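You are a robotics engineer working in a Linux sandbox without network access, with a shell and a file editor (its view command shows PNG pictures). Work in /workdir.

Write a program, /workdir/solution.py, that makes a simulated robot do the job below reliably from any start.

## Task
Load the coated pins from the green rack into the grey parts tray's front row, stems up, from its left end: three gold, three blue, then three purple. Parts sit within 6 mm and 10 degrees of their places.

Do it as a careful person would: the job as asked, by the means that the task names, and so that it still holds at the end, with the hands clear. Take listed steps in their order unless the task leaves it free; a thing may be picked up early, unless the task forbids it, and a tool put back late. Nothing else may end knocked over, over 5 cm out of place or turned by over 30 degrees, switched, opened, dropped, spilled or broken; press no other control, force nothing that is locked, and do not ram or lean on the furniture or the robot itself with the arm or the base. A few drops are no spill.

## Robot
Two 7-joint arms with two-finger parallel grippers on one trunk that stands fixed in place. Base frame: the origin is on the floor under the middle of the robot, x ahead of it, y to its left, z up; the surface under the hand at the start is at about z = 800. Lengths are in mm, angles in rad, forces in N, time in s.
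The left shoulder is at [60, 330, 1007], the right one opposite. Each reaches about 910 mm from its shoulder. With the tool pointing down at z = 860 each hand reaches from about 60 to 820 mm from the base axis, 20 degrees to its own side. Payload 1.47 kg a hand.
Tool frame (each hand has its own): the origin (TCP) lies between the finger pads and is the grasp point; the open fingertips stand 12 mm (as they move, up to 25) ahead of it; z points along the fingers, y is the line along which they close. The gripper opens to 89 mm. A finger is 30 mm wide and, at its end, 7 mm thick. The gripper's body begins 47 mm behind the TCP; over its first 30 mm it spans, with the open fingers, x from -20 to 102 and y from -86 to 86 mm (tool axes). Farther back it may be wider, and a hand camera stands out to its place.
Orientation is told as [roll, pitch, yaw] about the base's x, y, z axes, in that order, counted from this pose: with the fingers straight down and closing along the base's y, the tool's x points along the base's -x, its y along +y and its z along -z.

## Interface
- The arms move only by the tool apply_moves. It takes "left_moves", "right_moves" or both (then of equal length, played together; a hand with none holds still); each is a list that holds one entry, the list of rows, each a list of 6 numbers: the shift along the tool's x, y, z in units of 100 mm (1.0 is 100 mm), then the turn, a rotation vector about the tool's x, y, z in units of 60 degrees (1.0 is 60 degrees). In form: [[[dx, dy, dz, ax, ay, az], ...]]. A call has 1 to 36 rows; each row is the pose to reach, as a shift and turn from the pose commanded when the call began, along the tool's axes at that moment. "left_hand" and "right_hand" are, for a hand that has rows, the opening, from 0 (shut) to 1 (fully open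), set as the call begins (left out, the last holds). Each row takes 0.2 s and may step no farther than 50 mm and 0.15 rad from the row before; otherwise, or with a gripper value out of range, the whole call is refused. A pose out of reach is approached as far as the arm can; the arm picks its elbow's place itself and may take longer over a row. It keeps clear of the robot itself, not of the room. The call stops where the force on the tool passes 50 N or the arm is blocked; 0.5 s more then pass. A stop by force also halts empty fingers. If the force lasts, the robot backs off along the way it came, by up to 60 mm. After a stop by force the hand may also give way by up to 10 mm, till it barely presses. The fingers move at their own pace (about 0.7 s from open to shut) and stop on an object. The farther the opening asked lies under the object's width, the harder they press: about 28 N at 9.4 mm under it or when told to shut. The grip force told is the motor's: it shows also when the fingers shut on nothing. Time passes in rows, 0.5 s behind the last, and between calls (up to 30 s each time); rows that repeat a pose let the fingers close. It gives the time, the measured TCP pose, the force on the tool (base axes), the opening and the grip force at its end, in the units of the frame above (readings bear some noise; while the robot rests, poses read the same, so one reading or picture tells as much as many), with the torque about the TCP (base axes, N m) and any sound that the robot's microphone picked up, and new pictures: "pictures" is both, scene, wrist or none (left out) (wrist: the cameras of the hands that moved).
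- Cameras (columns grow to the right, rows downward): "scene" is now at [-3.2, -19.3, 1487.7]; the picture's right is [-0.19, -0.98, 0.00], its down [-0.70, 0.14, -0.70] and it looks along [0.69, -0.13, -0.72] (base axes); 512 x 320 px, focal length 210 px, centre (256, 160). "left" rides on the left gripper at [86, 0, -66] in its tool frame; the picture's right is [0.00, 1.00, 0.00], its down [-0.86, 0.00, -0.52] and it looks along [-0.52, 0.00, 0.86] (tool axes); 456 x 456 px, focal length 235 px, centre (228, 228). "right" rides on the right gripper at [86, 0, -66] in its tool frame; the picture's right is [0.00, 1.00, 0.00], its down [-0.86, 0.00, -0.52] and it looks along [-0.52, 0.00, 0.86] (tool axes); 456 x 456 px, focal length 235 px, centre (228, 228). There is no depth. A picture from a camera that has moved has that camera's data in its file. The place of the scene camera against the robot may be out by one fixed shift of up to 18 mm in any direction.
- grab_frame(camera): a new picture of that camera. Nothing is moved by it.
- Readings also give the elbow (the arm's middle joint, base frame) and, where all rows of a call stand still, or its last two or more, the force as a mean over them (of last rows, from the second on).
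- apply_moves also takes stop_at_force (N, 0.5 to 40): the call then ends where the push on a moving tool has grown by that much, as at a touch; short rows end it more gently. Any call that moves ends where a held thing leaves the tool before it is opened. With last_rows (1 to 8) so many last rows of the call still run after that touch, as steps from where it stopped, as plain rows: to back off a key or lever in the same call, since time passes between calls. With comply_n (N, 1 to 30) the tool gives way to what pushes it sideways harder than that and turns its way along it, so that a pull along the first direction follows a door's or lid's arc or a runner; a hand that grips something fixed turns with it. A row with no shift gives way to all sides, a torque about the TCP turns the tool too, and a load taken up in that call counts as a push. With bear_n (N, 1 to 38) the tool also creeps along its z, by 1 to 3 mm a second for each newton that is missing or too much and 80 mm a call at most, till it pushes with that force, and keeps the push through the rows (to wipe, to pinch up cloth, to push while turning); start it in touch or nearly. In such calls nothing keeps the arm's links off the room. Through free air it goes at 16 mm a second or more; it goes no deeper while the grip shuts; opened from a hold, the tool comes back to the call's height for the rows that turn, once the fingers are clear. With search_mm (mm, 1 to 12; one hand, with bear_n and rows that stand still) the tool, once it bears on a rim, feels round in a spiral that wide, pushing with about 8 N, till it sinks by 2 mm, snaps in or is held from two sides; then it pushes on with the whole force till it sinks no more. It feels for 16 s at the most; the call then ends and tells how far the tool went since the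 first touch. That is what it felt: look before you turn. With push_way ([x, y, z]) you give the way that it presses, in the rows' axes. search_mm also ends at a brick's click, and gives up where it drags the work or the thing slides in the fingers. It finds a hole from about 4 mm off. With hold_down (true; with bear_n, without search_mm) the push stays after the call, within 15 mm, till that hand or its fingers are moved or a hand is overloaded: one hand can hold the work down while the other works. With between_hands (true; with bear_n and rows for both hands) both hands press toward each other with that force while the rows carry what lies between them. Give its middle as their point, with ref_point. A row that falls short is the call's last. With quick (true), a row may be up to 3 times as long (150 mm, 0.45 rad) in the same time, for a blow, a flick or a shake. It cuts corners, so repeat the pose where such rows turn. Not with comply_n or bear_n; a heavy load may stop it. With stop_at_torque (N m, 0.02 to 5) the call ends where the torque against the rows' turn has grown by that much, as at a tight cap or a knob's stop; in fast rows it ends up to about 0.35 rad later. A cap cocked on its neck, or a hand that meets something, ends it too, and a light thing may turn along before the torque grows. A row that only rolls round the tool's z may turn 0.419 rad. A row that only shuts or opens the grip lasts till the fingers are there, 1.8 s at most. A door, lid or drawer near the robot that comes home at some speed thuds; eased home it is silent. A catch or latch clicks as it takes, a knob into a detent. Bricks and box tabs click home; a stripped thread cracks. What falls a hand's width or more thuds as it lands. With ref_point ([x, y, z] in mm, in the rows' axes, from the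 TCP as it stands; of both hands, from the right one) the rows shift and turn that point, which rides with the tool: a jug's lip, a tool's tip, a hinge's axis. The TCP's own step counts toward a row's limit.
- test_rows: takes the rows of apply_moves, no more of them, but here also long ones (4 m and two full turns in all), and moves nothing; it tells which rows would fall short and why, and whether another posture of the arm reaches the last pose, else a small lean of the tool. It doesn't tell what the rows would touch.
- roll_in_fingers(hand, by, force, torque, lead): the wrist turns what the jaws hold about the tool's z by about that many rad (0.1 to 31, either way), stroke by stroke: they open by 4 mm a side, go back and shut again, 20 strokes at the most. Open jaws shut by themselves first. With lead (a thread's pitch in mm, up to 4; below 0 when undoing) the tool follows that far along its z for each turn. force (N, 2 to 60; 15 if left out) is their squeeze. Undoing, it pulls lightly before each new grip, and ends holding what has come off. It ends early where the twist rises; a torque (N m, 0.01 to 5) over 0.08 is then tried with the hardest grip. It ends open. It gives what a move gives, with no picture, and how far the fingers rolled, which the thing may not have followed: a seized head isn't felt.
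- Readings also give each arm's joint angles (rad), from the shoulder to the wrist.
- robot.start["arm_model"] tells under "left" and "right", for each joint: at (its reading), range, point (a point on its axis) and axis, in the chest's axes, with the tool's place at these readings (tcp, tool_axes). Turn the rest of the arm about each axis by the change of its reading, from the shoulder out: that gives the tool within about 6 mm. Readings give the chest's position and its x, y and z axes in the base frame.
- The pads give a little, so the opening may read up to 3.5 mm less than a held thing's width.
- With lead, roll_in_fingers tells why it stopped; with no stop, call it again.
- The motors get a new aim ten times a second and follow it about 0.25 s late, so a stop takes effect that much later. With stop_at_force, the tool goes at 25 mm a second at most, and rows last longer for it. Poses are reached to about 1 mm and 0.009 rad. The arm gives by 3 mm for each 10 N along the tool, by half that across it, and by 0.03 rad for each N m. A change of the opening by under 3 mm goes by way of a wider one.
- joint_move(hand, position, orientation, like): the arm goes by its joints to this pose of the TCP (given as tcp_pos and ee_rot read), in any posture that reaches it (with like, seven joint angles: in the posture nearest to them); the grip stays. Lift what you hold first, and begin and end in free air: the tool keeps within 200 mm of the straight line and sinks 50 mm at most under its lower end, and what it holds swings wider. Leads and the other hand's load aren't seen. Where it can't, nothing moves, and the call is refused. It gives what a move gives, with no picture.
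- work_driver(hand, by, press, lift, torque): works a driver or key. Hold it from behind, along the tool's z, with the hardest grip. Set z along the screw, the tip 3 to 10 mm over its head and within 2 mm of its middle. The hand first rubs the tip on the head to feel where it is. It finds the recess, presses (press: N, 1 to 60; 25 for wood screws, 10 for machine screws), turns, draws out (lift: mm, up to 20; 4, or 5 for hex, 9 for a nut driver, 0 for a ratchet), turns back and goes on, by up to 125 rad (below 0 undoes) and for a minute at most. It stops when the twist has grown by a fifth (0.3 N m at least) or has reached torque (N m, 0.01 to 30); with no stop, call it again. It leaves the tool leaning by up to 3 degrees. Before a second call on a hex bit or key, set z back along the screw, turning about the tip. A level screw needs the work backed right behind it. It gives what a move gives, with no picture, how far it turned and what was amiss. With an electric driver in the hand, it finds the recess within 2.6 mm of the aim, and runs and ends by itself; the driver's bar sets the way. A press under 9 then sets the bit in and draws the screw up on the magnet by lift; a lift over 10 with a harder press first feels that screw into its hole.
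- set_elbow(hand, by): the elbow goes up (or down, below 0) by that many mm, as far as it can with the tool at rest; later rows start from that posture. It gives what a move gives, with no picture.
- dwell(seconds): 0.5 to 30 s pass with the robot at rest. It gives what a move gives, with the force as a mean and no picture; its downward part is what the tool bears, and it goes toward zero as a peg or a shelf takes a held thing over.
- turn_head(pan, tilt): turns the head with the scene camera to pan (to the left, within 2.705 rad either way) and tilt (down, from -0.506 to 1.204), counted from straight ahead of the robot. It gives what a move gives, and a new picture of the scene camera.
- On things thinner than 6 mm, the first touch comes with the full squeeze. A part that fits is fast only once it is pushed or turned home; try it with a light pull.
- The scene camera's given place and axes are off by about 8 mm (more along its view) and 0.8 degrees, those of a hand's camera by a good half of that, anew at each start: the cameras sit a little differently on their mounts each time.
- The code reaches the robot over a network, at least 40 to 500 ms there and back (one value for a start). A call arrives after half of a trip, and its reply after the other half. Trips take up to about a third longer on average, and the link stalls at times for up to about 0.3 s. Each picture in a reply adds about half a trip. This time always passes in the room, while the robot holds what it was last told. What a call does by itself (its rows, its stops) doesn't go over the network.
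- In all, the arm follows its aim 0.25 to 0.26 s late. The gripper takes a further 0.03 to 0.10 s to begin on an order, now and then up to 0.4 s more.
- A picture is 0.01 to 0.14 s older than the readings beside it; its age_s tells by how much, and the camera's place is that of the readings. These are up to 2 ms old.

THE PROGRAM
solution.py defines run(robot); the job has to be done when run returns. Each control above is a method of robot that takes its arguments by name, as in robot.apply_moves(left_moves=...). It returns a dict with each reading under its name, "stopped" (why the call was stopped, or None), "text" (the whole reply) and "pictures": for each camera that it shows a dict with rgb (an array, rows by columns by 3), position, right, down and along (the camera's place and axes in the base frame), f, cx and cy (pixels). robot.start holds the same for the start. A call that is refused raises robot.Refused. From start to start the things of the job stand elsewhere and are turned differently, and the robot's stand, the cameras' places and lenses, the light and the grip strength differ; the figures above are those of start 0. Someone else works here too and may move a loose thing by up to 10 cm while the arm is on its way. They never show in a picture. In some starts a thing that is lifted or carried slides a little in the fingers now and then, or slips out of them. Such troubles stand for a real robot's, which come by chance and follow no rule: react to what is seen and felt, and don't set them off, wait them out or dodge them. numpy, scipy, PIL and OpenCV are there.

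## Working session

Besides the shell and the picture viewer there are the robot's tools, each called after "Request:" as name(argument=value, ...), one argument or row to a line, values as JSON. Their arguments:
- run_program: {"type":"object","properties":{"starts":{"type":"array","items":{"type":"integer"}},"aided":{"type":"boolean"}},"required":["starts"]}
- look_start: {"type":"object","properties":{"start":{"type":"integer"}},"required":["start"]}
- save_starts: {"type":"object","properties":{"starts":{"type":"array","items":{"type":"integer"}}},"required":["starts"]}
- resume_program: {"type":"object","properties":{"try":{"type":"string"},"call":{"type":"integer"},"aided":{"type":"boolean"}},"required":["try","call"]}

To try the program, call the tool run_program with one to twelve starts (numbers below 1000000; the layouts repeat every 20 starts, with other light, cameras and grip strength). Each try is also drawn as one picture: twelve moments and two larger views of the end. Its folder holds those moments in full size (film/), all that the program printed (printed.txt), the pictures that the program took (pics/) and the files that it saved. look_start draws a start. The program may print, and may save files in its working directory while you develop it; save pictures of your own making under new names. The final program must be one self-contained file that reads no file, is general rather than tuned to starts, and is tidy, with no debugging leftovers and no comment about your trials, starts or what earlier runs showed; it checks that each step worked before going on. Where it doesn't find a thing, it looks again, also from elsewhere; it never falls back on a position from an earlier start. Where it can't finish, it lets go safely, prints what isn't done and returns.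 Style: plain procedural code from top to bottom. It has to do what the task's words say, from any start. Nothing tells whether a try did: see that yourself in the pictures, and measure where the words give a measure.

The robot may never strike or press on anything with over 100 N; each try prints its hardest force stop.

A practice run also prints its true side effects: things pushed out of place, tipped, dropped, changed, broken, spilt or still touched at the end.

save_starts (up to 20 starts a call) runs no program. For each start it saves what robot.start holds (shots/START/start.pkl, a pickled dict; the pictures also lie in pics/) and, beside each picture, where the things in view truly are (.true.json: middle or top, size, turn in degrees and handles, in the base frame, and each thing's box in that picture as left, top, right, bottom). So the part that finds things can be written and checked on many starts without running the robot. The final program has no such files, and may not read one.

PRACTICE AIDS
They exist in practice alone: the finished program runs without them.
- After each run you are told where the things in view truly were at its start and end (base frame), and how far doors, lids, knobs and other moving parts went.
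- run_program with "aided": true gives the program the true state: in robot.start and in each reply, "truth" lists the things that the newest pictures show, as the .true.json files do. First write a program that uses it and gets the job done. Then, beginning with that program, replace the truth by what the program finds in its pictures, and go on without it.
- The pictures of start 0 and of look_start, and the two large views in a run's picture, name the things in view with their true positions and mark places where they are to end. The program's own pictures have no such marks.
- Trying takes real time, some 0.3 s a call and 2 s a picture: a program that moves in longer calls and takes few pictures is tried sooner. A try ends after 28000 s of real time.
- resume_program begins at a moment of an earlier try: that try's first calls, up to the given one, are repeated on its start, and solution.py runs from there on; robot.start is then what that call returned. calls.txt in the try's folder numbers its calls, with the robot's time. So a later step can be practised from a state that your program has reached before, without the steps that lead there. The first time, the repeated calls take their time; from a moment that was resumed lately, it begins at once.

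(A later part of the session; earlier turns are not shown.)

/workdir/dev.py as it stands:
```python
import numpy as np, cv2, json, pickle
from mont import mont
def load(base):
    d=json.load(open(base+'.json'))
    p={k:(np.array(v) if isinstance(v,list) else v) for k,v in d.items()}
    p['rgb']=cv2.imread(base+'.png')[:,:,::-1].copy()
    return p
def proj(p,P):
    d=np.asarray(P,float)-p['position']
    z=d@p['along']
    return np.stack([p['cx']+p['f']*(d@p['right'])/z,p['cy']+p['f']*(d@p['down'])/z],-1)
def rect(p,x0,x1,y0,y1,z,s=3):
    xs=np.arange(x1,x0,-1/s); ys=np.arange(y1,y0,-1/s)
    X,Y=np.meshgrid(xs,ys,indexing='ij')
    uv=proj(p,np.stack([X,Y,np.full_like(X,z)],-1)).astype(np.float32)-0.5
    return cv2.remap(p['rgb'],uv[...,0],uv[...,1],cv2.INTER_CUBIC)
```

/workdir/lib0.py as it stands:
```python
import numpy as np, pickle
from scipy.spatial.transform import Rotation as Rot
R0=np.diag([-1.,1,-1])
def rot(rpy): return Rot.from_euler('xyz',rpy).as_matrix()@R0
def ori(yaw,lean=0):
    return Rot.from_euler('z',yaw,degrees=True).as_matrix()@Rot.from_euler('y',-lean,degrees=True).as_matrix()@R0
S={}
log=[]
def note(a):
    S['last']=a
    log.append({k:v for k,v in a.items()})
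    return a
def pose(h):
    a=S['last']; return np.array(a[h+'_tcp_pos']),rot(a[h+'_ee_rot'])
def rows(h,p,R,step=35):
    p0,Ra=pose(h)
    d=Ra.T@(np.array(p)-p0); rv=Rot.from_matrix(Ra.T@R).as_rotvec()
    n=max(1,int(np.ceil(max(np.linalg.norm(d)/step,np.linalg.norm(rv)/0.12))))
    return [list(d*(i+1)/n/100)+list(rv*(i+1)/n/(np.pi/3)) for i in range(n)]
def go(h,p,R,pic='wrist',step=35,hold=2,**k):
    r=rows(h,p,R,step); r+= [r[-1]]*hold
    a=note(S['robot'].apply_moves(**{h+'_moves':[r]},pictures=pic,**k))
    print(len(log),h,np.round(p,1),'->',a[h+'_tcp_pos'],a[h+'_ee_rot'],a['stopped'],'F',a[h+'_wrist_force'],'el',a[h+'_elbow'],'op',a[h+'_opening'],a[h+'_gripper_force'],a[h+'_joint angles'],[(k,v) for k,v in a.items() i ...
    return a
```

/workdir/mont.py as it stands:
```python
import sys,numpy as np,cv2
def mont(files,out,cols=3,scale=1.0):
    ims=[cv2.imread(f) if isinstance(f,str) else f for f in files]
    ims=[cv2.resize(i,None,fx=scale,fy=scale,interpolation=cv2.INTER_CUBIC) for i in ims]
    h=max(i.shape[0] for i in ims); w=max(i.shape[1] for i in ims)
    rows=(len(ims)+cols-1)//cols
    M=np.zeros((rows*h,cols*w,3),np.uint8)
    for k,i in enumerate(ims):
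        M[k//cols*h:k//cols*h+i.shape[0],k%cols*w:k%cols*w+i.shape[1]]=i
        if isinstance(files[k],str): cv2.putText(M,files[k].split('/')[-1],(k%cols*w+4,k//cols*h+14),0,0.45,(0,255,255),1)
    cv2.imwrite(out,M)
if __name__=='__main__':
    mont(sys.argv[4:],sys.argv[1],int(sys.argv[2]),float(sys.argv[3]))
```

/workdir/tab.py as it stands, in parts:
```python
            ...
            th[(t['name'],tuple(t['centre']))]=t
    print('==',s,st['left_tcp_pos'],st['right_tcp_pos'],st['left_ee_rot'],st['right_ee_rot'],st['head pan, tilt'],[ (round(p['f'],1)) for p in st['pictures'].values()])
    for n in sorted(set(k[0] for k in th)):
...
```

View /workdir/m.png

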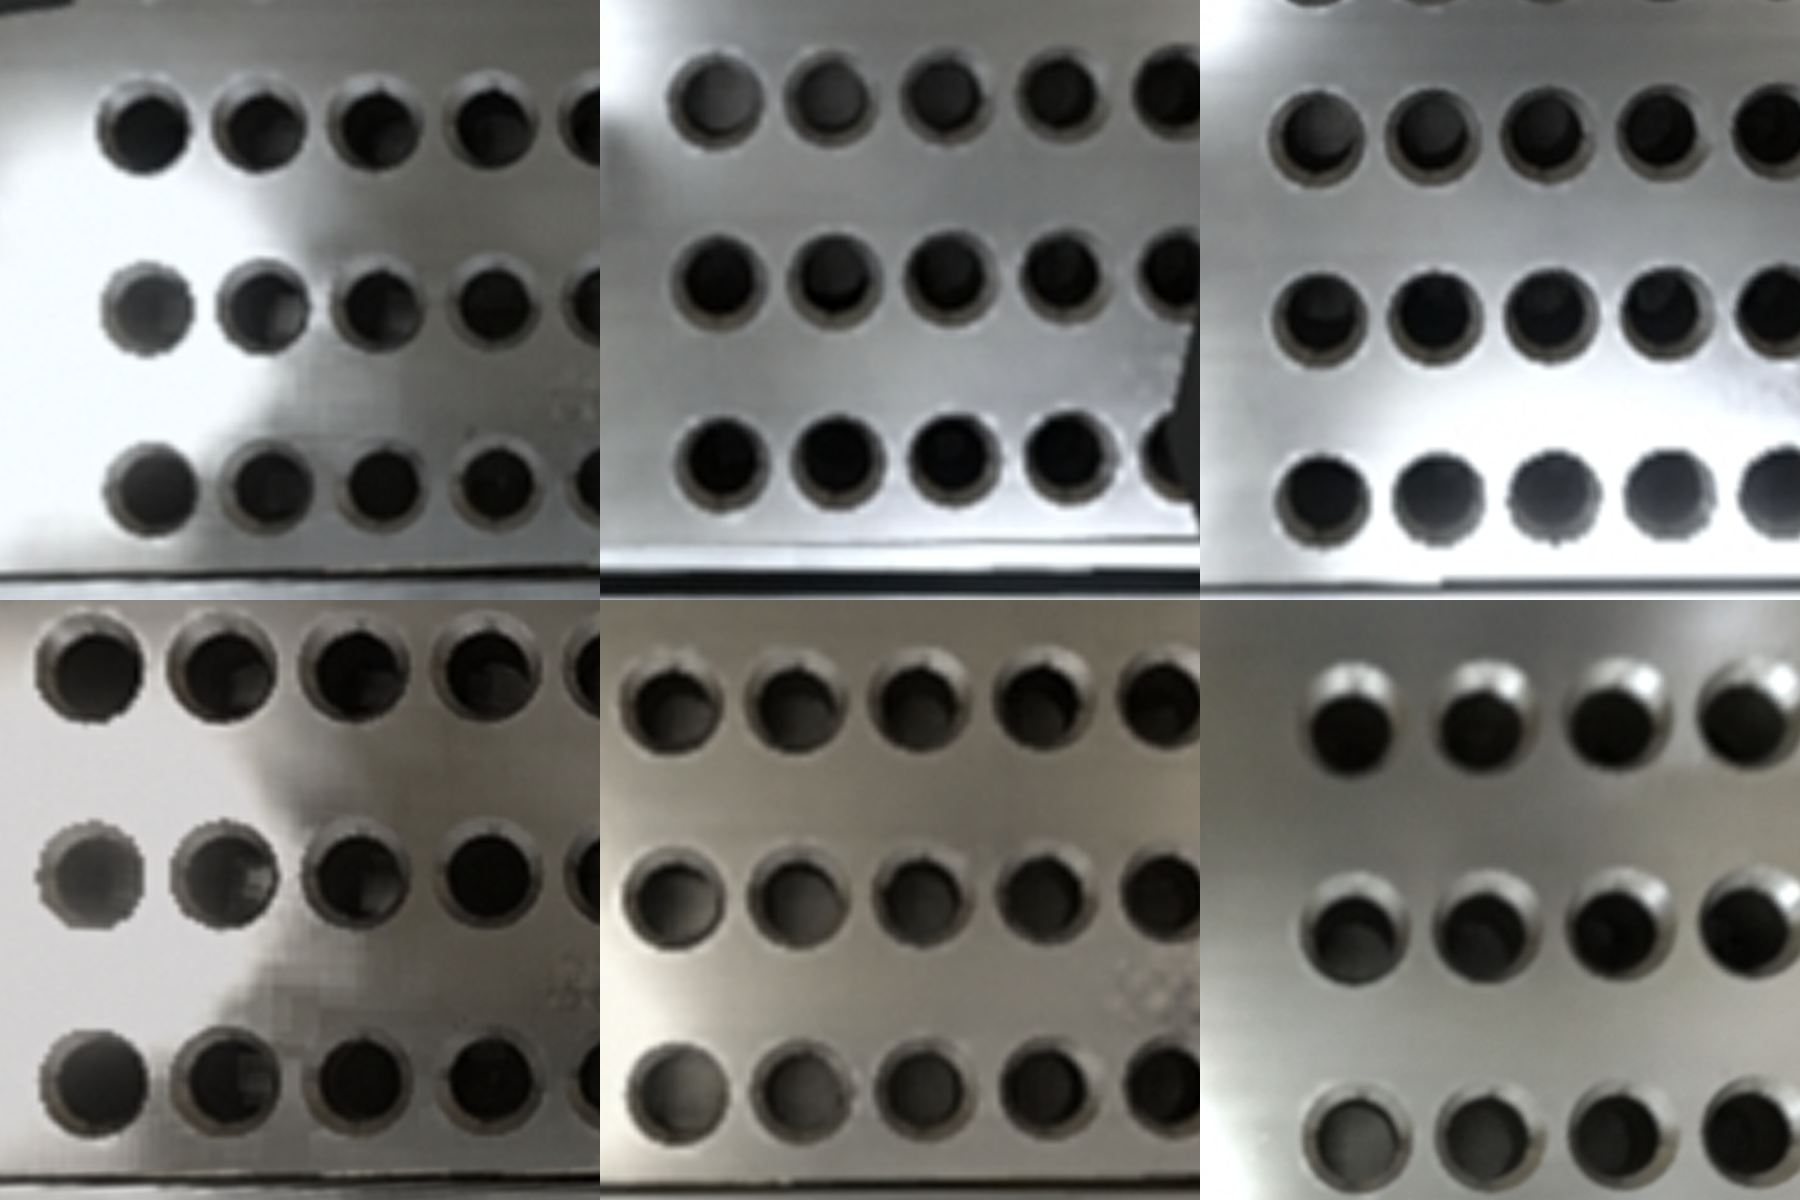

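```bash
cd /workdir; cat > cal.py <<'E'
import numpy as np, cv2
from scipy.spatial.transform import Rotation as Rot
from scipy.optimize import least_squares
from scipy import ndimage
PITCH=np.array([31.35,20.42])
def camera(pic,cal):
    A=np.stack([pic['right'],pic['down'],pic['along']],1)
    A=Rot.from_matrix(A).as_matrix()
    return dict(pos=pic['position']+A@cal[:3],A=A@Rot.from_rotvec(cal[3:6]/1000).as_matrix(),f=pic['f']*(1+cal[6]/100),k=cal[7]/100,c=np.array([pic['cx']-0.5+cal[8],pic['cy']-0.5+cal[9]]),rgb=pic['rgb'])
def project(cam,P):
    d=(np.asarray(P,float)-cam['pos'])@cam['A']
    n=d[...,:2]/np.maximum(d[...,2:],1e-3)
    r2=np.minimum((n**2).sum(-1,keepdims=True),3)
    return cam['c']+cam['f']*n*(1+cam['k']*r2)
def plan_view(cam,img,lo,hi,z,s):
    X,Y=np.meshgrid(np.arange(lo[0],hi[0],1/s),np.arange(lo[1],hi[1],1/s),indexing='ij')
    uv=project(cam,np.stack([X,Y,np.full_like(X,z)],-1)).astype(np.float32)
    h,w=img.shape[:2]
    seen=(uv[...,0]>1)&(uv[...,0]<w-2)&(uv[...,1]>1)&(uv[...,1]<h-2)
    return cv2.remap(img,uv[...,0],uv[...,1],cv2.INTER_LINEAR,borderMode=cv2.BORDER_REPLICATE),seen
def sample(img,uv):
    return ndimage.map_coordinates(img,[uv[...,1],uv[...,0]],order=1,mode='nearest')
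def find_bores(cam,z,lo,hi):
    g=np.log(cv2.cvtColor(cam['rgb'],cv2.COLOR_RGB2GRAY).astype(np.float32)+25)
    s=1.0
    v,seen=plan_view(cam,g,lo,hi,z,s)
    r=np.hypot(*np.mgrid[-11:12,-11:12])
    disc=(r<5.5).astype(np.float32); ring=((r>8)&(r<10.6)).astype(np.float32)
    resp=cv2.filter2D(v,-1,ring/ring.sum()-disc/disc.sum())
    resp[cv2.erode(seen.astype(np.uint8),np.ones((17,17)))==0]=0
    pk=np.argwhere((resp==ndimage.maximum_filter(resp,13))&(resp>0.15))
    c=np.array(lo)+pk/s
    ang=np.arange(24)*np.pi/12; d=np.stack([np.cos(ang),np.sin(ang)],1)
    rad=np.arange(3.5,9.6,0.25)
    for it in range(3):
        P=c[:,None,None,:]+d[None,:,None,:]*rad[None,None,:,None]
        prof=sample(g,project(cam,np.concatenate([P,np.full(P.shape[:-1]+(1,),z)],-1)))
        gr=ndimage.gaussian_filter1d(prof,1.5,axis=2,order=1)*4
        w=np.clip(gr,0,None)**3*np.exp(-0.5*((rad-6.5)/(2.0 if it==0 else 1.2))**2)
        e=(w*rad).sum(2)/(w.sum(2)+1e-12)
        M=np.c_[d,np.ones(24)]
        fit=e@np.linalg.pinv(M).T
        res=e-fit@M.T
        c=c+fit[:,:2]
    strength=np.percentile(gr.max(2),10,axis=1)
    rms=res.std(1)
    view=cam['pos']-np.c_[c,np.full(len(c),z)]
    slant=np.degrees(np.arctan2(np.hypot(view[:,0],view[:,1]),view[:,2]))
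    ok=(rms<0.45)&(fit[:,2]>5.3)&(fit[:,2]<7.8)&(strength>0.04)&(slant<45)
    return c[ok],dict(rms=rms[ok],r=fit[ok,2],slant=slant[ok],strength=strength[ok])
def lattice(c):
    from scipy.spatial import cKDTree
    best=None
    if len(c)<8: return None
    D=c[None]-c[:,None]; L=np.hypot(D[...,0],D[...,1])
    near=D[(L>17)&(L<24)]
    if not len(near): return None
    a=np.angle(np.sum((near[:,0]+1j*near[:,1])**2))/2
    col=np.array([np.cos(a),np.sin(a)])*(-1 if np.sin(a)>0 else 1)
    k=np.median(np.hypot(*near.T))/PITCH[1]
    B=np.array([[-col[1],col[0]],col])*PITCH[:,None]*k
    for seed in np.argsort(-((L>17)&(L<36)).sum(1))[:5]:
        ij=(c-c[seed])@np.linalg.inv(B)
        for reach in (2,3,5,8,14):
            n=np.round(ij); ok=(np.abs((ij-n)*PITCH).max(1)<2.5)&(np.abs(n).max(1)<=reach)
            if ok.sum()<6 or min(np.ptp(n[ok],axis=0))<1: break
            X=np.c_[c,np.ones(len(c))]
            ij=X@np.linalg.lstsq(X[ok],n[ok],rcond=None)[0]
        else:
            if best is None or ok.sum()>best[0].sum(): best=ok,n
    if best is None: return None
    ok,n=best
    return c[ok],n[ok].astype(int),ok
def holes(tray,ij,pitch=PITCH):
    ca,sa=np.cos(tray[3]),np.sin(tray[3]); q=np.asarray(ij,float)*pitch
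    return np.stack([tray[0]+ca*q[...,0]+sa*q[...,1],tray[1]+sa*q[...,0]-ca*q[...,1],np.full(q.shape[:-1],tray[2])],-1)
E
cat > t_cal.py <<'E'
from dev import *
from cal import *
import glob,sys
np.set_printoptions(precision=2,suppress=True,linewidth=200)
OFF={0:(0,0),1:(0,150),2:(50,50),3:(50,150),4:(0,0),6:(50,50)}
for s in OFF:
    dx,dy=OFF[s]; h='left' if dy>100 else 'right'
    pics=[load(f[:-4]) for f in sorted(glob.glob(f'runs/005_start{s}/pics/*{h}.png'))[1:]]
    cal=np.zeros(10); tray=np.array([534+dx,-141+dy,833,0.016])
    for it in range(3):
        obs=[]
        for p in pics:
            cam=camera(p,cal)
            c,info=find_bores(cam,tray[2],(480+dx,-440+dy),(760+dx,-80+dy))
            l=lattice(c)
            if l is None: continue
            c,n,ok=l
            ij=(c-tray[:2])@np.array([[np.cos(tray[3]),np.sin(tray[3])],[np.sin(tray[3]),-np.cos(tray[3])]]).T/PITCH
            w=np.argsort(info['slant'][ok])[:5]
            n=n+np.round(np.median((ij-n)[w],0)).astype(int)
            obs.append((p,n,project(cam,np.c_[c,np.full(len(c),tray[2])]),info['r'][ok].mean()))
        def res(x,free):
            c=np.zeros(10); c[free]=x[6:]
            return np.concatenate([(project(camera(p,c),holes(x[:4],n,x[4:6]))-uv).ravel() for p,n,uv,_ in obs])
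        for free in ([list(range(8))] if it<2 else [list(range(6)),list(range(7)),list(range(10)),list(range(8))]):
            r=least_squares(res,np.r_[tray,PITCH,cal[free]],args=(free,),loss='soft_l1',f_scale=0.5,x_scale='jac')
            if it==2: print(s,len(obs),len(r.fun)//2,'rms',r.fun.std().round(3),r.x[:3]-[dx,dy,0],np.degrees(r.x[3]).round(2),r.x[4:6],r.x[6:])
        tray=r.x[:4]; cal[:8]=r.x[6:]
    print('   ',[ (len(n),round(rr,1),(project(camera(p,cal),holes(tray,n,r.x[4:6]))-uv).mean(0).round(1).tolist()) for p,n,uv,rr in obs][:8])
    pickle.dump((cal,tray),open(f'cal{s}.pkl','wb'))
E
time python3 t_cal.py 2>&1 | sed 's/np.float64//g'
```

```text
0 10 549 rms 0.249 [ 529.26 -142.4   838.07] 0.96 [31.81 20.27] [ 1.82  1.98  8.25  0.33 11.53  5.26]
0 10 549 rms 0.243 [ 529.25 -142.4   838.13] 0.98 [31.81 20.29] [ 1.82  1.72  6.54 -0.88 11.25  5.02  0.73]
0 10 549 rms 0.232 [ 529.25 -142.36  837.83] 1.03 [31.83 20.3 ] [ 1.17  1.78  6.28 -0.29 10.51  4.56  0.79  0.3  -0.86 -0.05]
0 10 549 rms 0.237 [ 529.26 -142.43  837.94] 1.0 [31.82 20.28] [ 1.84  1.86  5.86 -0.18 11.13  4.76  0.96  0.28]
    [(63, (5.8), [0.1, -0.0]), (70, (6.2), [0.3, 0.2]), (71, (6.2), [-0.1, 0.0]), (72, (6.2), [-0.0, -0.0]), (72, (6.2), [-0.1, -0.0]), (72, (6.2), [-0.1, -0.1]), (47, (6.2), [-0.1, -0.1]), (45, (6.2), [0.2, 0.0])]
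1 13 515 rms 0.336 [ 530.72 -141.96  837.57] 1.02 [31.79 20.3 ] [  1.68   1.89 -13.8   -6.41   2.95   1.1 ]
1 13 515 rms 0.335 [ 530.73 -141.96  837.55] 1.02 [31.79 20.29] [  1.66   1.87 -13.91  -6.45   3.03   1.03   0.07]
1 13 515 rms 0.304 [ 530.77 -142.05  837.39] 1.04 [31.8  20.29] [  1.38   2.05 -14.74  -5.76   3.6    0.8    0.19   0.52  -0.14   0.09]
1 13 515 rms 0.304 [ 530.77 -142.05  837.39] 1.04 [31.81 20.29] [  1.45   2.03 -14.71  -5.52   3.8    0.79   0.18   0.53]
    [(56, (5.9), [-0.0, 0.0]), (60, (6.5), [0.1, -0.1]), (50, (6.5), [-0.1, 0.2]), (62, (6.4), [-0.0, -0.0]), (79, (6.3), [0.1, -0.1]), (40, (6.7), [-0.2, -0.1]), (38, (6.4), [-0.0, 0.0]), (50, (6.2), [-0.0, -0.0])]
2 10 559 rms 0.261 [ 529.15 -141.33  839.4 ] 1.11 [31.82 20.27] [-3.92  6.67 -1.82 -6.84  4.81 -2.07]
2 10 559 rms 0.259 [ 529.15 -141.33  839.41] 1.12 [31.83 20.28] [-3.92  6.48 -2.95 -7.66  4.6  -2.28  0.47]
2 10 559 rms 0.238 [ 529.25 -141.41  838.49] 1.15 [31.83 20.27] [-3.64  7.08 -3.63 -6.16  4.37 -2.51  0.87  0.55  0.2   0.44]
2 10 559 rms 0.239 [ 529.18 -141.38  838.89] 1.16 [31.84 20.28] [-3.85  6.81 -3.8  -5.9   4.36 -2.75  0.77  0.54]
    [(68, (6.0), [-0.0, -0.1]), (74, (6.3), [-0.4, -0.1]), (73, (6.3), [0.0, 0.1]), (73, (6.3), [0.1, 0.1]), (73, (6.3), [0.1, 0.1]), (73, (6.3), [0.1, 0.0]), (42, (6.6), [-0.1, -0.0]), (46, (6.3), [0.3, -0.1])]
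3 10 415 rms 0.365 [ 529.91 -141.33  837.51] 0.99 [31.75 20.27] [ 3.78 -1.74  7.86  1.16  5.5  -8.45]
3 10 415 rms 0.365 [ 529.92 -141.33  837.51] 0.99 [31.74 20.27] [ 3.76 -1.74  7.76  1.14  5.57 -8.53  0.06]
3 10 415 rms 0.325 [ 529.97 -141.4   837.31] 0.99 [31.76 20.27] [ 3.63 -1.84  7.5   4.26  6.41 -8.73 -0.08  0.65  0.09 -0.8 ]
3 10 415 rms 0.33 [ 529.95 -141.42  837.3 ] 1.0 [31.76 20.26] [ 3.61 -1.59  7.16  2.24  6.14 -8.63  0.1   0.59]
    [(49, (6.1), [-0.0, 0.1]), (54, (6.6), [0.2, -0.0]), (40, (6.7), [-0.1, 0.1]), (56, (6.7), [-0.1, -0.2]), (73, (6.5), [-0.0, 0.0]), (27, (6.8), [0.1, -0.2]), (34, (6.6), [-0.1, 0.0]), (46, (6.5), [0.2, 0.2])]
4 12 578 rms 0.225 [ 529.64 -141.    839.09] 1.13 [31.88 20.3 ] [-2.43  1.93 -3.1   0.04  9.85 -1.99]
4 12 578 rms 0.224 [ 529.64 -141.    839.1 ] 1.13 [31.88 20.3 ] [-2.43  1.89 -3.45 -0.17  9.79 -2.    0.15]
4 12 578 rms 0.201 [ 529.75 -141.16  838.34] 1.14 [31.86 20.26] [-1.55  2.68 -4.69  0.48 10.41 -2.05  0.84  0.44  1.04  0.79]
4 12 578 rms 0.211 [ 529.67 -141.04  838.82] 1.17 [31.89 20.31] [-2.44  2.06 -4.53  0.7   9.73 -2.34  0.51  0.41]
    [(66, (6.4), [-0.2, -0.1]), (71, (6.7), [-0.1, -0.0]), (72, (6.7), [0.0, 0.0]), (71, (6.7), [0.0, 0.1]), (72, (6.6), [0.0, 0.0]), (71, (6.7), [0.0, 0.0]), (46, (6.6), [0.1, -0.0]), (46, (6.6), [0.1, -0.2])]
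6 13 586 rms 0.213 [ 530.55 -140.75  838.96] 0.94 [31.86 20.3 ] [ 2.73  3.43 -2.3  -8.47  2.77 -2.13]
6 13 586 rms 0.213 [ 530.55 -140.74  838.94] 0.94 [31.86 20.3 ] [ 2.74  3.39 -2.54 -8.64  2.7  -2.13  0.12]
6 13 586 rms 0.203 [ 530.59 -140.84  838.66] 0.96 [31.86 20.28] [ 3.1   3.67 -3.23 -7.81  2.98 -2.49  0.38  0.31  0.44  0.15]
6 13 586 rms 0.205 [ 530.57 -140.79  838.74] 0.96 [31.87 20.3 ] [ 2.74  3.52 -3.24 -7.92  2.65 -2.42  0.33  0.31]
    [(67, (6.2), [-0.1, -0.1]), (72, (6.4), [-0.1, -0.1]), (71, (6.4), [0.0, 0.1]), (72, (6.4), [0.0, 0.1]), (72, (6.4), [0.0, 0.0]), (72, (6.4), [0.0, 0.0]), (43, (6.6), [0.1, -0.1]), (45, (6.5), [0.1, 0.0])]
real	0m40.320s
user	0m57.488s
sys	0m1.994s
```

```bash
cd /workdir; python3 - <<'E'
from dev import *
from cal import *
from lib0 import rot
log=pickle.load(open('runs/005_start1/log.pkl','rb'))
cal,tray=pickle.load(open('cal1.pkl','rb'))
ims=[]
for a in (log[-2],log[-1]):
    cam=camera(a['pictures']['left'],cal); R=rot(a['left_ee_rot']); p=np.array(a['left_tcp_pos'])
    Z,Y=np.meshgrid(np.arange(-60,40,1/7),np.arange(-50,50,1/7),indexing='ij')
    uv=project(cam,p+np.stack([np.full_like(Z,14),Y,Z],-1)@R.T).astype(np.float32)
    im=cv2.remap(cam['rgb'],uv[...,0],uv[...,1],cv2.INTER_CUBIC)[:,:,::-1]
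    im=(255*(im/255.)**0.55).astype(np.uint8).copy()
    for k in range(0,700,70):
        cv2.line(im,(k,0),(k,700),(0,0,255),1); cv2.line(im,(0,k),(700,k),(0,0,255),1); cv2.putText(im,str(k//7-60),(2,k+12),0,0.5,(0,255,255),1); cv2.putText(im,str(k//7-50),(k+2,690),0,0.5,(0,255,255),1)
    ims.append(im)
p=load('runs/004_start1/pics/012_left'); cam=camera(p,cal)
Z,Y=np.meshgrid(np.arange(890,790,-1/7),np.arange(200,120,-1/7),indexing='ij')
uv=project(cam,np.stack([np.full_like(Z,544),Y,Z],-1)).astype(np.float32)
im=cv2.remap(cam['rgb'],uv[...,0],uv[...,1],cv2.INTER_CUBIC)[:,:,::-1].copy()
for k in range(0,700,70):
    cv2.line(im,(k,0),(k,700),(0,0,255),1); cv2.line(im,(0,k),(700,k),(0,0,255),1); cv2.putText(im,str(890-k//7),(2,k+12),0,0.5,(0,255,255),1); cv2.putText(im,str(200-k//7),(k+2,690),0,0.5,(0,255,255),1)
mont(ims+[im],'m.png',3)
E
```

```text
(no output)
```

View /workdir/m.png

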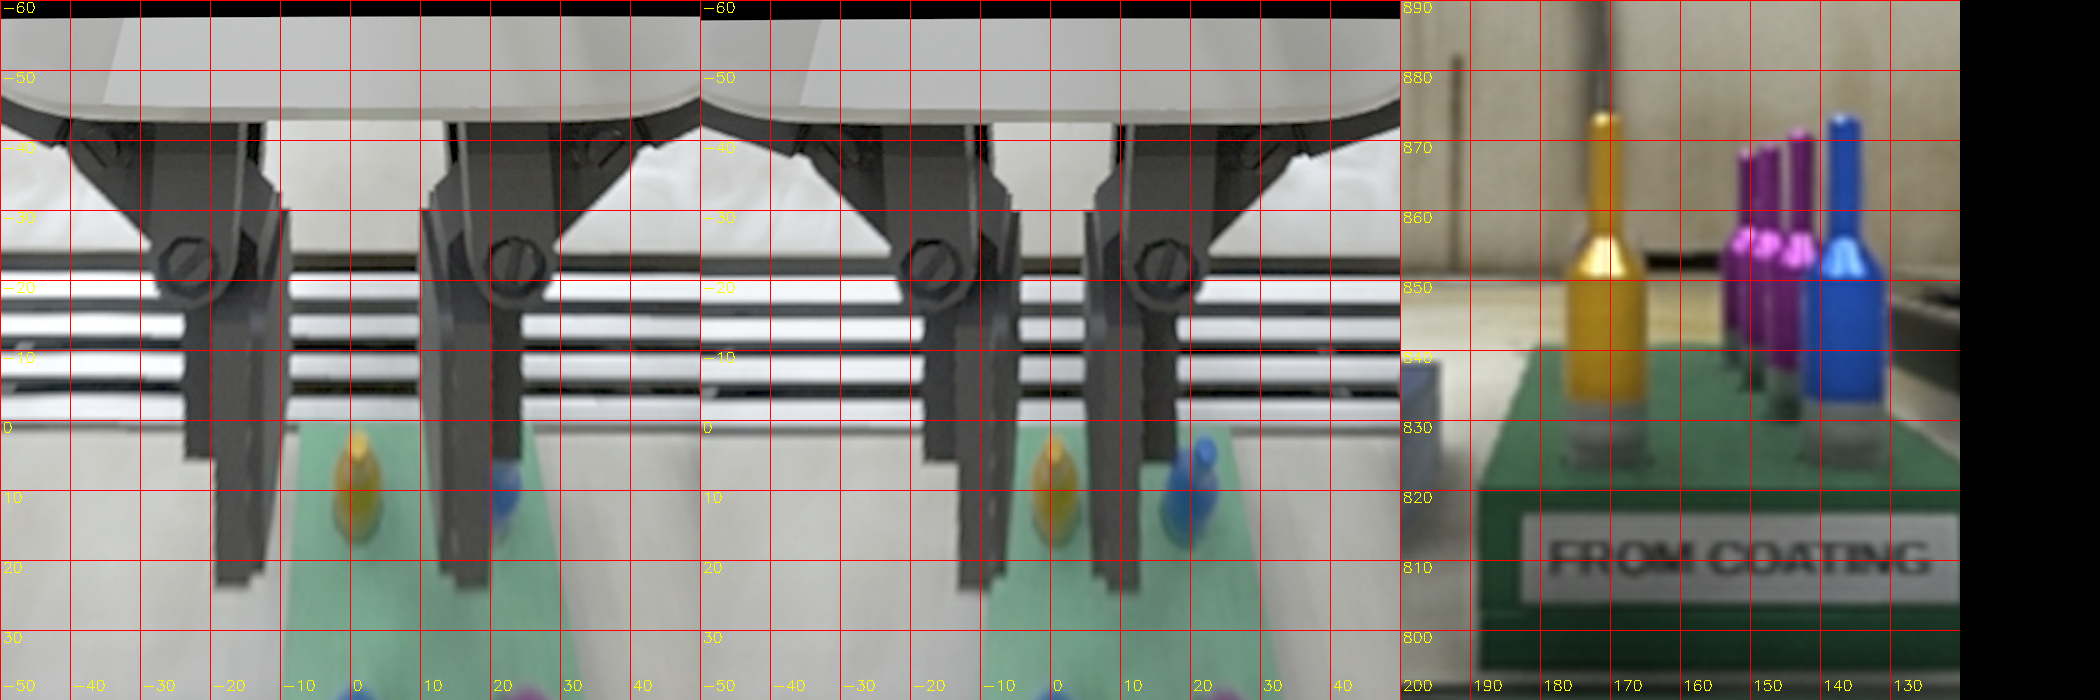

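```bash
cd /workdir; cat > mot.py <<'E'
import pickle
SIDE={'left':1,'right':-1}
DOWN=np.diag([-1.,1.,-1.])
UP=np.array([0,0,1.])
LOG=[]
def say(*a):
    open('out.txt','a').write(' '.join(str(np.round(x,1).tolist()) if isinstance(x,np.ndarray) else str(x) for x in a)+'\n')
def axes(yaw,lean):
    return Rot.from_euler('yz',[lean,yaw],degrees=True).as_matrix()@DOWN
def measured(job,hand):
    r=job['reply']
    return np.array(r[hand+'_tcp_pos']),Rot.from_euler('xyz',r[hand+'_ee_rot']).as_matrix()@DOWN
def angles(hand,R):
    yaw=np.degrees(np.arctan2(-R[0,1],R[1,1])); mid=150*SIDE[hand]
    return np.array([(yaw-mid+180)%360-180+mid,np.degrees(np.arctan2(R[2,0],-R[2,2]))])
def move(job,hand,stops,opening=None,look=False,step=35,rest=1,tag='',**opt):
    p0,R0=job['aim'][hand]; p,a=p0,angles(hand,R0); path=[]
    for q,b in stops:
        q=np.array(q,float); b=np.array(b,float)
        n=max(1,int(np.ceil(max(np.linalg.norm(q-p)/step,np.linalg.norm(b-a)/7.5))))
        path+=[(p+(q-p)*k/n,axes(*(a+(b-a)*k/n))) for k in range(1,n+1)]; p,a=q,b
    path+=[path[-1]]*rest
    if opening is not None: opt[hand+'_hand']=opening/89
    while path:
        part,path=path[:36],path[36:]
        p0,R0=job['aim'][hand]
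        rows=[list(R0.T@(p-p0)/100)+list(Rot.from_matrix(R0.T@R).as_rotvec()*3/np.pi) for p,R in part]
        r=job['reply']=job['robot'].apply_moves(**{hand+'_moves':[rows]},pictures='wrist' if look and not path else 'none',**opt)
        r['tag']=tag; LOG.append(r)
        short=[v for k,v in r.items() if 'out of reach' in k]
        pm,Rm=measured(job,hand); p,R=part[-1]
        say(len(LOG),tag,hand[0],p,'err',pm-p,Rot.from_matrix(Rm@R.T).as_rotvec()*1000,'F',r[hand+'_wrist_force'],'op',r[hand+'_opening'],r[hand+'_gripper_force'],'el',r[hand+'_elbow'],r['stopped'] or '',short or '',[(k,v) for k,v in r.items() if 'sound' in k or 'hear' in k] or '')
        if r['stopped'] or short:
            job['aim'][hand]=pm,Rm
            return False
        job['aim'][hand]=p+0.4*(pm-p),Rot.from_rotvec(0.4*Rot.from_matrix(Rm@R.T).as_rotvec()).as_matrix()@R
    return True
E
cat cal.py mot.py > solution.py; cat >> solution.py <<'E'
def run(robot):
    job=dict(robot=robot,reply=robot.start)
    job['aim']={h:measured(job,h) for h in SIDE}
    try: body(job,robot)
    finally: pickle.dump([robot.start]+LOG,open('log.pkl','wb'))
def body(job,robot):
    T=robot.start['truth']
    c=np.min([t['centre'] for t in T if t['name']=='coated pin'],0)
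    dx,dy=c[0]-544,c[1]+13
    h='left' if dy>100 else 'right'; o='right' if dy>100 else 'left'; s=SIDE[h]
    lean=15 if h=='left' else (30 if dx else 15)
    move(job,o,[([300,-330*s,1120],(0,0))])
    P=lambda x,y,z:np.array([x+dx,y+dy,z])
    move(job,h,[([450,dy-120,1050],(180*s,30))],look=True,tag='over')
    y0=-160 if h=='left' else -200
    move(job,h,[(P(560,y0,950),(180*s,30))],look=True,tag='cal',opening=20)
    move(job,h,[(P(560,y0,930),(180*s,0))],look=True,tag='cal')
    move(job,h,[(P(560,y0,930),(90*s,20))],look=True,tag='cal')
    move(job,h,[(P(560,y0,930),(40*s,0))],look=True,tag='cal')
    move(job,h,[(P(580,4,960),(180*s,30))],look=True,tag='rack')
    tray=np.array([531.2+dx,-141.6+dy,838,np.radians(1)])
    order=[(544,21),(612,21),(680,21),(544,-13),(578,21),(646,21),(578,-13),(612,-13),(646,-13)]
    G=np.array([-4. if h=='left' else 3.5,0,16]); gh=34 if lean<20 else 37
    def tcp(foot,a): return np.array(foot)+gh*UP-axes(*a)@G
    def held():
        p,R=measured(job,h)
        t=[t for t in job['reply'].get('truth',[]) if t['name']=='coated pin']
        if t:
            t=min(t,key=lambda t:np.linalg.norm(t['centre']-p-R@G))
            say('     pin',t['centre'],t['tilt'],'off',np.array(t['centre'])-(p+R@G-(gh-32.5)*UP))
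    for k,(x,y) in enumerate(order):
        a=(180*s,lean); b=(90*s,lean); f=P(x,y,808)
        move(job,h,[(tcp(f+55*UP,a),a)],look=True,opening=20,tag='hover')
        held()
        move(job,h,[(tcp(f,a),a)],stop_at_force=6,tag='down',look=True)
        move(job,h,[(tcp(f,a),a)],opening=0,tag='grip',look=True)
        held()
        move(job,h,[(tcp(f+22*UP,a),a)],step=8,tag='draw',rest=0)
        g=holes(tray,[0,k],np.array([31.75,20.32])); g[2]=823
        ok=move(job,h,[(tcp(f+78*UP,a),a),(tcp(g+82*UP,b),b),(tcp(g+35*UP,b),b)],look=True,tag='carry')
        held()
        if not ok or job['reply'][h+'_opening']<5:
            say('LOST'); 
            p,R=measured(job,h)
            move(job,h,[([p[0]-30,p[1],1000],(180*s,30))],look=True,tag='lost',opening=20)
            say([t for t in job['reply']['truth'] if t['name']=='coated pin'])
            continue
        move(job,h,[(tcp(g-1.5*UP,b),b)],stop_at_force=6,step=4,tag='insert',look=True)
        held()
        p=job['aim'][h][0]
        move(job,h,[(p,b)],opening=20,tag='release')
        move(job,h,[(p+70*UP,b)],look=True,tag='up')
        held()
    move(job,h,[(P(540,-200,1000),(180*s,30))],look=True,tag='end')
    print([(t['centre'],t['tilt']) for t in job['reply']['truth'] if t['name']=='coated pin'])
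E
```

```text
(no output)
```

Request:
run_program(
  starts=[0,3],
  aided=true,
)

```text
start 0: the program ran to its end; ended at 183 s after 80 calls; force stops 0; side effects: none; picture: runs/006_start0/film.png
truly, at the start (base frame, mm): coated pin middle [612.0, 21.0, 840.0], turned -90.0 degrees; coated pin middle [544.0, 21.0, 840.0], turned -90.0 degrees; coated pin middle [680.0, 21.0, 840.0], turned -90.0 degrees; coated pin middle [578.0, 21.0, 840.0], turned -90.0 degrees; coated pin middle [646.0, 21.0, 840.0], turned -90.0 degrees; coated pin middle [544.0, -13.0, 840.0], turned -90.0 degrees; coated pin middle [578.0, -13.0, 840.0], turned -90.0 degrees; coated pin middle [646.0, -13.0, 840.0], turned -90.0 degrees; coated pin middle [612.0, -13.0, 840.0], turned -90.0 degrees; parts tray middle [660.0, -256.0, 820.0], turned -89.0 degrees; pin rack middle [615.0, 120.0, 812.0], turned -90.0 degrees; steel pin middle [724.0, -260.0, 855.0], turned -171.0 degrees; steel pin middle [724.0, -281.0, 855.0], turned -134.0 degrees; steel pin middle [723.0, -240.0, 855.0], turned 152.0 degrees; steel pin middle [723.0, -220.0, 855.0], turned 115.0 degrees; steel pin middle [723.0, -199.0, 855.0], turned 78.0 degrees
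truly, at the end (base frame, mm): coated pin middle [532.0, -163.0, 855.0], turned 0.0 degrees; coated pin middle [531.0, -141.0, 855.0], turned 0.0 degrees; coated pin middle [532.0, -182.0, 855.0], turned 0.0 degrees; coated pin middle [533.0, -223.0, 855.0], turned 0.0 degrees; coated pin middle [533.0, -244.0, 855.0], turned 0.0 degrees; coated pin middle [532.0, -202.0, 855.0], turned 0.0 degrees; coated pin middle [533.0, -264.0, 855.0], turned 0.0 degrees; coated pin middle [534.0, -304.0, 855.0], turned 0.0 degrees; coated pin middle [534.0, -284.0, 855.0], turned 0.0 degrees; parts tray middle [660.0, -256.0, 820.0], turned -89.0 degrees; steel pin middle [723.0, -199.0, 855.0], turned 78.0 degrees; steel pin middle [722.0, -179.0, 855.0], turned 41.0 degrees; steel pin middle [723.0, -220.0, 855.0], turned 115.0 degrees; steel pin middle [722.0, -159.0, 855.0], turned 4.0 degrees; steel pin middle [723.0, -240.0, 855.0], turned 152.0 degrees; scorched pin middle [722.0, -138.0, 855.0], turned -33.0 degrees
[([532.0, -163.0, 855.0], 0), ([531.0, -141.0, 855.0], 0), ([532.0, -182.0, 855.0], 0), ([533.0, -223.0, 855.0], 0), ([533.0, -244.0, 855.0], 0), ([532.0, -202.0, 855.0], 0), ([533.0, -264.0, 855.0], 0), ([534.0, -304.0, 855.0], 0), ([534.0, -284.0, 855.0], 0)]

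start 3: the program ran to its end; ended at 198 s after 80 calls; force stops 0; side effects: none; picture: runs/006_start3/film.png
truly, at the start (base frame, mm): coated pin middle [662.0, 171.0, 840.0], turned -90.0 degrees; coated pin middle [594.0, 171.0, 840.0], turned -90.0 degrees; coated pin middle [730.0, 171.0, 840.0], turned -90.0 degrees; coated pin middle [628.0, 171.0, 840.0], turned -90.0 degrees; coated pin middle [696.0, 171.0, 840.0], turned -90.0 degrees; coated pin middle [594.0, 137.0, 840.0], turned -90.0 degrees; coated pin middle [628.0, 137.0, 840.0], turned -90.0 degrees; coated pin middle [696.0, 137.0, 840.0], turned -90.0 degrees; coated pin middle [662.0, 137.0, 840.0], turned -90.0 degrees; parts tray middle [710.0, -106.0, 820.0], turned -89.0 degrees
truly, at the end (base frame, mm): coated pin middle [582.0, -13.0, 855.0], turned -180.0 degrees; coated pin middle [581.0, 9.0, 855.0], turned -180.0 degrees; coated pin middle [582.0, -33.0, 855.0], turned -180.0 degrees; coated pin middle [582.0, -94.0, 855.0], turned -179.0 degrees; coated pin middle [583.0, -53.0, 855.0], turned -180.0 degrees; coated pin middle [582.0, -113.0, 855.0], turned -167.0 degrees; coated pin middle [583.0, -153.0, 855.0], turned 180.0 degrees; coated pin middle [584.0, -134.0, 855.0], turned -180.0 degrees; parts tray middle [710.0, -106.0, 820.0], turned -89.0 degrees; steel pin middle [773.0, -49.0, 855.0], turned 78.0 degrees; steel pin middle [772.0, -29.0, 855.0], turned 41.0 degrees; steel pin middle [773.0, -69.0, 855.0], turned 115.0 degrees; steel pin middle [772.0, -9.0, 855.0], turned 4.0 degrees; steel pin middle [773.0, -90.0, 855.0], turned 152.0 degrees; scorched pin middle [772.0, 12.0, 855.0], turned -33.0 degrees; steel pin middle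 [774.0, -110.0, 855.0], turned -171.0 degrees
[([581.0, 9.0, 855.0], 0), ([582.0, -33.0, 855.0], 0), ([583.0, -73.0, 855.0], 0), ([582.0, -94.0, 855.0], 0), ([583.0, -53.0, 855.0], 0), ([582.0, -113.0, 855.0], 0), ([583.0, -153.0, 855.0], 0), ([584.0, -134.0, 855.0], 0)]
```

```bash
cd /workdir; cut -c1-210 runs/006_start0/out.txt | head -32; echo; grep -E "insert|pin|carry" runs/006_start3/out.txt | cut -c1-190 | tail -32; python3 mont.py m.png 4 1 $(ls runs/006_start0/pics/*right.png | sed -n '2,7p;14,19p')
```

```text
1  l [300.0, 330.0, 1120.0] err [-0.5, 0.5, -0.1] [-2.0, -1.0, -0.0] F [-0.8, 0.1, 0.1] op 88.6 0.1 el [-69.8, 480.7, 1227.9]   
2 over r [450.0, -120.0, 1050.0] err [0.1, 0.5, 0.0] [0.0, -0.4, 1.6] F [-0.2, 0.7, -0.7] op 88.6 0.1 el [2.1, -376.3, 1296.0]   
3 cal r [560.0, -200.0, 950.0] err [0.7, -0.7, -0.8] [-0.9, 3.6, 1.1] F [-0.2, -0.3, -0.6] op 19.7 0.1 el [88.1, -328.5, 1304.2]   
4 cal r [560.0, -200.0, 930.0] err [0.1, 0.1, 0.0] [2.0, 2.0, 1.6] F [0.1, -0.6, -0.2] op 19.7 0.0 el [157.9, -288.1, 1283.8]   
5 cal r [560.0, -200.0, 930.0] err [0.3, -0.2, 0.3] [-0.1, 0.0, -0.2] F [-0.3, 0.4, -0.6] op 19.7 0.0 el [156.8, -308.0, 1287.6]   
6 cal r [560.0, -200.0, 930.0] err [-0.9, 0.6, 0.0] [0.5, -5.6, 6.1] F [-0.4, -0.4, 0.1] op 19.7 0.0 el [160.2, -294.9, 1286.2]   
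7 rack r [580.0, 4.0, 960.0] err [1.0, -0.4, 0.3] [-0.0, -5.4, -1.6] F [-0.4, 0.5, 0.0] op 19.7 0.1 el [135.4, -232.3, 1276.3]   
8 hover r [536.5, 21.0, 911.5] err [-0.1, 0.7, -0.0] [-2.9, 1.8, -2.4] F [-0.8, 0.7, 0.0] op 19.7 0.2 el [152.3, -216.2, 1264.2]   
     pin [544.0, 21.0, 840.0] 0 off [0.1, -0.6, -55.4]
9 down r [536.5, 21.0, 856.5] err [-0.3, -0.2, -0.4] [-2.9, 1.8, -4.4] F [0.0, 0.0, -0.2] op 19.7 0.0 el [162.8, -203.2, 1256.0]   
10 grip r [536.5, 21.0, 856.5] err [-0.3, -0.2, -0.2] [-2.9, 1.8, -4.4] F [-0.1, 0.2, -0.6] op 11.7 27.7 el [162.8, -203.2, 1256.0]   
     pin [544.0, 21.0, 841.0] 0 off [0.3, 0.3, 0.8]
11 draw r [536.5, 21.0, 878.5] err [0.0, -0.1, 0.1] [4.8, -0.2, 4.9] F [0.2, 0.2, 0.4] op 11.7 27.9 el [161.5, -209.8, 1262.0]   
12 carry r [531.2, -149.1, 906.5] err [-0.1, 0.6, -0.2] [-3.8, 0.0, -3.2] F [0.1, 0.6, -0.2] op 11.7 27.9 el [146.6, -293.2, 1287.7]   
     pin [531.0, -141.0, 890.0] 0 off [-0.1, 0.0, -0.2]
13 insert r [531.2, -149.1, 870.0] err [0.4, 0.0, 1.5] [1.2, 0.0, 3.8] F [-1.2, 0.2, 2.4] op 11.7 28.0 el [162.5, -288.0, 1282.0]   
     pin [532.0, -141.0, 855.0] 0 off [0.4, 0.6, -0.5]
14 release r [531.4, -149.1, 870.6] err [0.1, -0.2, -0.4] [1.2, 0.0, 3.8] F [1.1, -0.5, -0.5] op 19.6 0.0 el [160.1, -289.1, 1284.0]   
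15 up r [531.4, -149.1, 940.6] err [-0.8, -0.4, 0.3] [2.2, -1.9, 1.3] F [-0.4, 0.3, 0.4] op 19.6 0.0 el [131.2, -303.5, 1294.1]   
     pin [531.0, -141.0, 855.0] 0 off [0.4, 0.9, -69.9]
16 hover r [604.5, 21.0, 911.5] err [0.2, -0.3, -0.6] [-1.9, -2.2, -4.1] F [0.2, -0.1, 0.0] op 19.6 0.0 el [185.9, -181.4, 1234.8]   
     pin [612.0, 21.0, 840.0] 0 off [-0.3, 0.4, -54.9]
17 down r [604.5, 21.0, 856.5] err [0.9, -0.5, -0.2] [-1.9, -2.2, -4.1] F [0.1, 0.9, 0.5] op 19.6 0.0 el [195.0, -167.6, 1219.3]   
18 grip r [604.5, 21.0, 856.5] err [0.5, 0.6, -0.1] [-1.9, 3.8, 4.1] F [0.5, -1.0, -0.2] op 12.0 27.7 el [193.8, -170.9, 1216.7]   
     pin [611.0, 22.0, 841.0] 1 off [-1.5, 0.4, 0.7]
19 draw r [604.5, 21.0, 878.5] err [0.5, -0.8, -0.7] [-0.0, 4.8, 5.6] F [-0.1, -0.4, -0.7] op 12.0 27.6 el [190.3, -176.3, 1223.4]   
20 carry r [531.6, -169.4, 906.5] err [-1.4, -0.3, -0.6] [3.2, 1.0, -4.9] F [-0.9, -0.5, 0.1] op 12.0 28.1 el [141.2, -299.8, 1291.2]   
     pin [530.0, -163.0, 890.0] 0 off [-0.2, -0.9, 0.1]
21 insert r [531.6, -169.4, 870.0] err [0.0, 0.3, 1.3] [3.2, 1.9, -6.7] F [-0.3, 0.4, 1.8] op 12.0 27.5 el [159.6, -287.2, 1283.4]   
     pin [532.0, -163.0, 856.0] 0 off [0.4, -1.5, 0.7]
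22 release r [531.6, -169.3, 870.5] err [0.1, 0.1, -0.4] [3.2, 1.9, 2.3] F [-0.6, -0.1, 0.6] op 19.8 0.0 el [156.2, -288.8, 1284.2]   
23 up r [531.6, -169.3, 940.5] err [-0.4, 0.6, 0.7] [2.2, -4.8, 1.5] F [0.8, -0.3, 0.5] op 19.8 0.1 el [132.3, -307.0, 1295.7]   

     pin [581.0, -76.0, 892.0] 0 off [-0.0, -0.9, 0.3]
45 insert l [582.6, -72.6, 872.0] err [0.1, -0.0, 15.5] [0.8, 0.0, 0.2] F [-0.2, 1.3, -0.1] op 11.9 22.0 el [285.3, 283.5, 1197.0] stopped in row 8 (left hand): the force on the tool changed
     pin [583.0, -74.0, 869.0] 1 off [0.3, -1.1, -0.5]
     pin [583.0, -73.0, 855.0] 0 off [0.2, 1.7, -85.0]
     pin [696.0, 171.0, 840.0] 0 off [-0.7, 0.9, -56.0]
     pin [696.0, 171.0, 841.0] 0 off [0.7, 0.0, 0.8]
52 carry l [583.0, -92.9, 908.5] err [2.3, -0.7, 0.0] [-4.2, -1.9, 0.7] F [-0.3, -0.3, 0.0] op 11.8 22.0 el [283.2, 265.9, 1191.0]   
     pin [585.0, -95.0, 891.0] 1 off [-0.3, -1.1, 0.5]
53 insert l [583.0, -92.9, 872.0] err [0.8, -0.3, 15.9] [-2.2, -0.0, 0.2] F [-1.3, 0.2, -0.5] op 11.8 21.8 el [286.8, 264.4, 1189.4] stopped in row 8 (left hand): the force on the tool chang
     pin [584.0, -94.0, 870.0] 0 off [0.2, -0.5, 0.1]
     pin [582.0, -94.0, 855.0] 0 off [-0.6, -0.6, -85.4]
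     pin [628.0, 137.0, 840.0] 0 off [-0.2, -1.8, -55.3]
     pin [629.0, 137.0, 841.0] 1 off [0.8, -0.5, 0.8]
60 carry l [583.3, -113.2, 908.5] err [2.8, 0.6, -0.1] [-0.2, 1.9, 2.7] F [0.1, -0.7, -0.9] op 12.3 21.6 el [288.2, 246.2, 1181.8]   
     pin [586.0, -113.0, 891.0] 1 off [-0.1, -0.1, 0.6]
61 insert l [583.3, -113.2, 872.0] err [1.1, -0.8, 15.9] [1.8, 1.9, 2.7] F [-0.1, 0.4, 0.5] op 12.3 21.9 el [289.8, 249.8, 1179.8] stopped in row 8 (left hand): the force on the tool changed
     pin [584.0, -115.0, 870.0] 1 off [-0.4, -0.8, 0.1]
     pin [582.0, -113.0, 855.0] 0 off [0.8, 1.4, -86.8]
     pin [662.0, 137.0, 840.0] 0 off [-1.7, -0.7, -53.4]
     pin [662.0, 137.0, 841.0] 0 off [1.0, -0.2, 0.6]
68 carry l [583.7, -133.5, 908.5] err [0.6, 0.1, 0.5] [1.8, -1.9, 7.7] F [-0.5, 0.0, -0.3] op 11.9 21.6 el [289.0, 232.8, 1174.1]   
     pin [584.0, -135.0, 891.0] 0 off [-0.3, -1.4, -0.0]
69 insert l [583.7, -133.5, 872.0] err [0.6, 0.4, 1.1] [-0.2, 4.8, -1.1] F [-0.5, -0.2, 1.1] op 11.9 21.6 el [293.5, 232.5, 1162.1]   
     pin [584.0, -135.0, 856.0] 1 off [-0.2, -1.6, 0.9]
     pin [584.0, -134.0, 855.0] 0 off [0.6, -0.0, -69.5]
     pin [696.0, 137.0, 840.0] 0 off [-2.3, 1.1, -55.3]
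     pin [696.0, 138.0, 841.0] 1 off [0.1, 0.5, 1.0]
76 carry l [584.0, -153.9, 908.5] err [-0.3, -0.1, 0.9] [1.8, 1.9, -0.3] F [-0.4, 0.1, -0.2] op 11.7 22.1 el [287.7, 214.6, 1161.6]   
     pin [584.0, -154.0, 892.0] 0 off [0.3, 0.2, 0.6]
77 insert l [584.0, -153.9, 872.0] err [-0.7, 0.4, 1.1] [0.8, 0.0, 0.2] F [-1.7, -0.1, 2.3] op 11.7 22.1 el [295.7, 216.7, 1153.5]   
     pin [583.0, -154.0, 856.0] 0 off [-0.3, -0.2, 0.9]
     pin [583.0, -153.0, 855.0] 0 off [-1.1, 0.4, -68.7]
```

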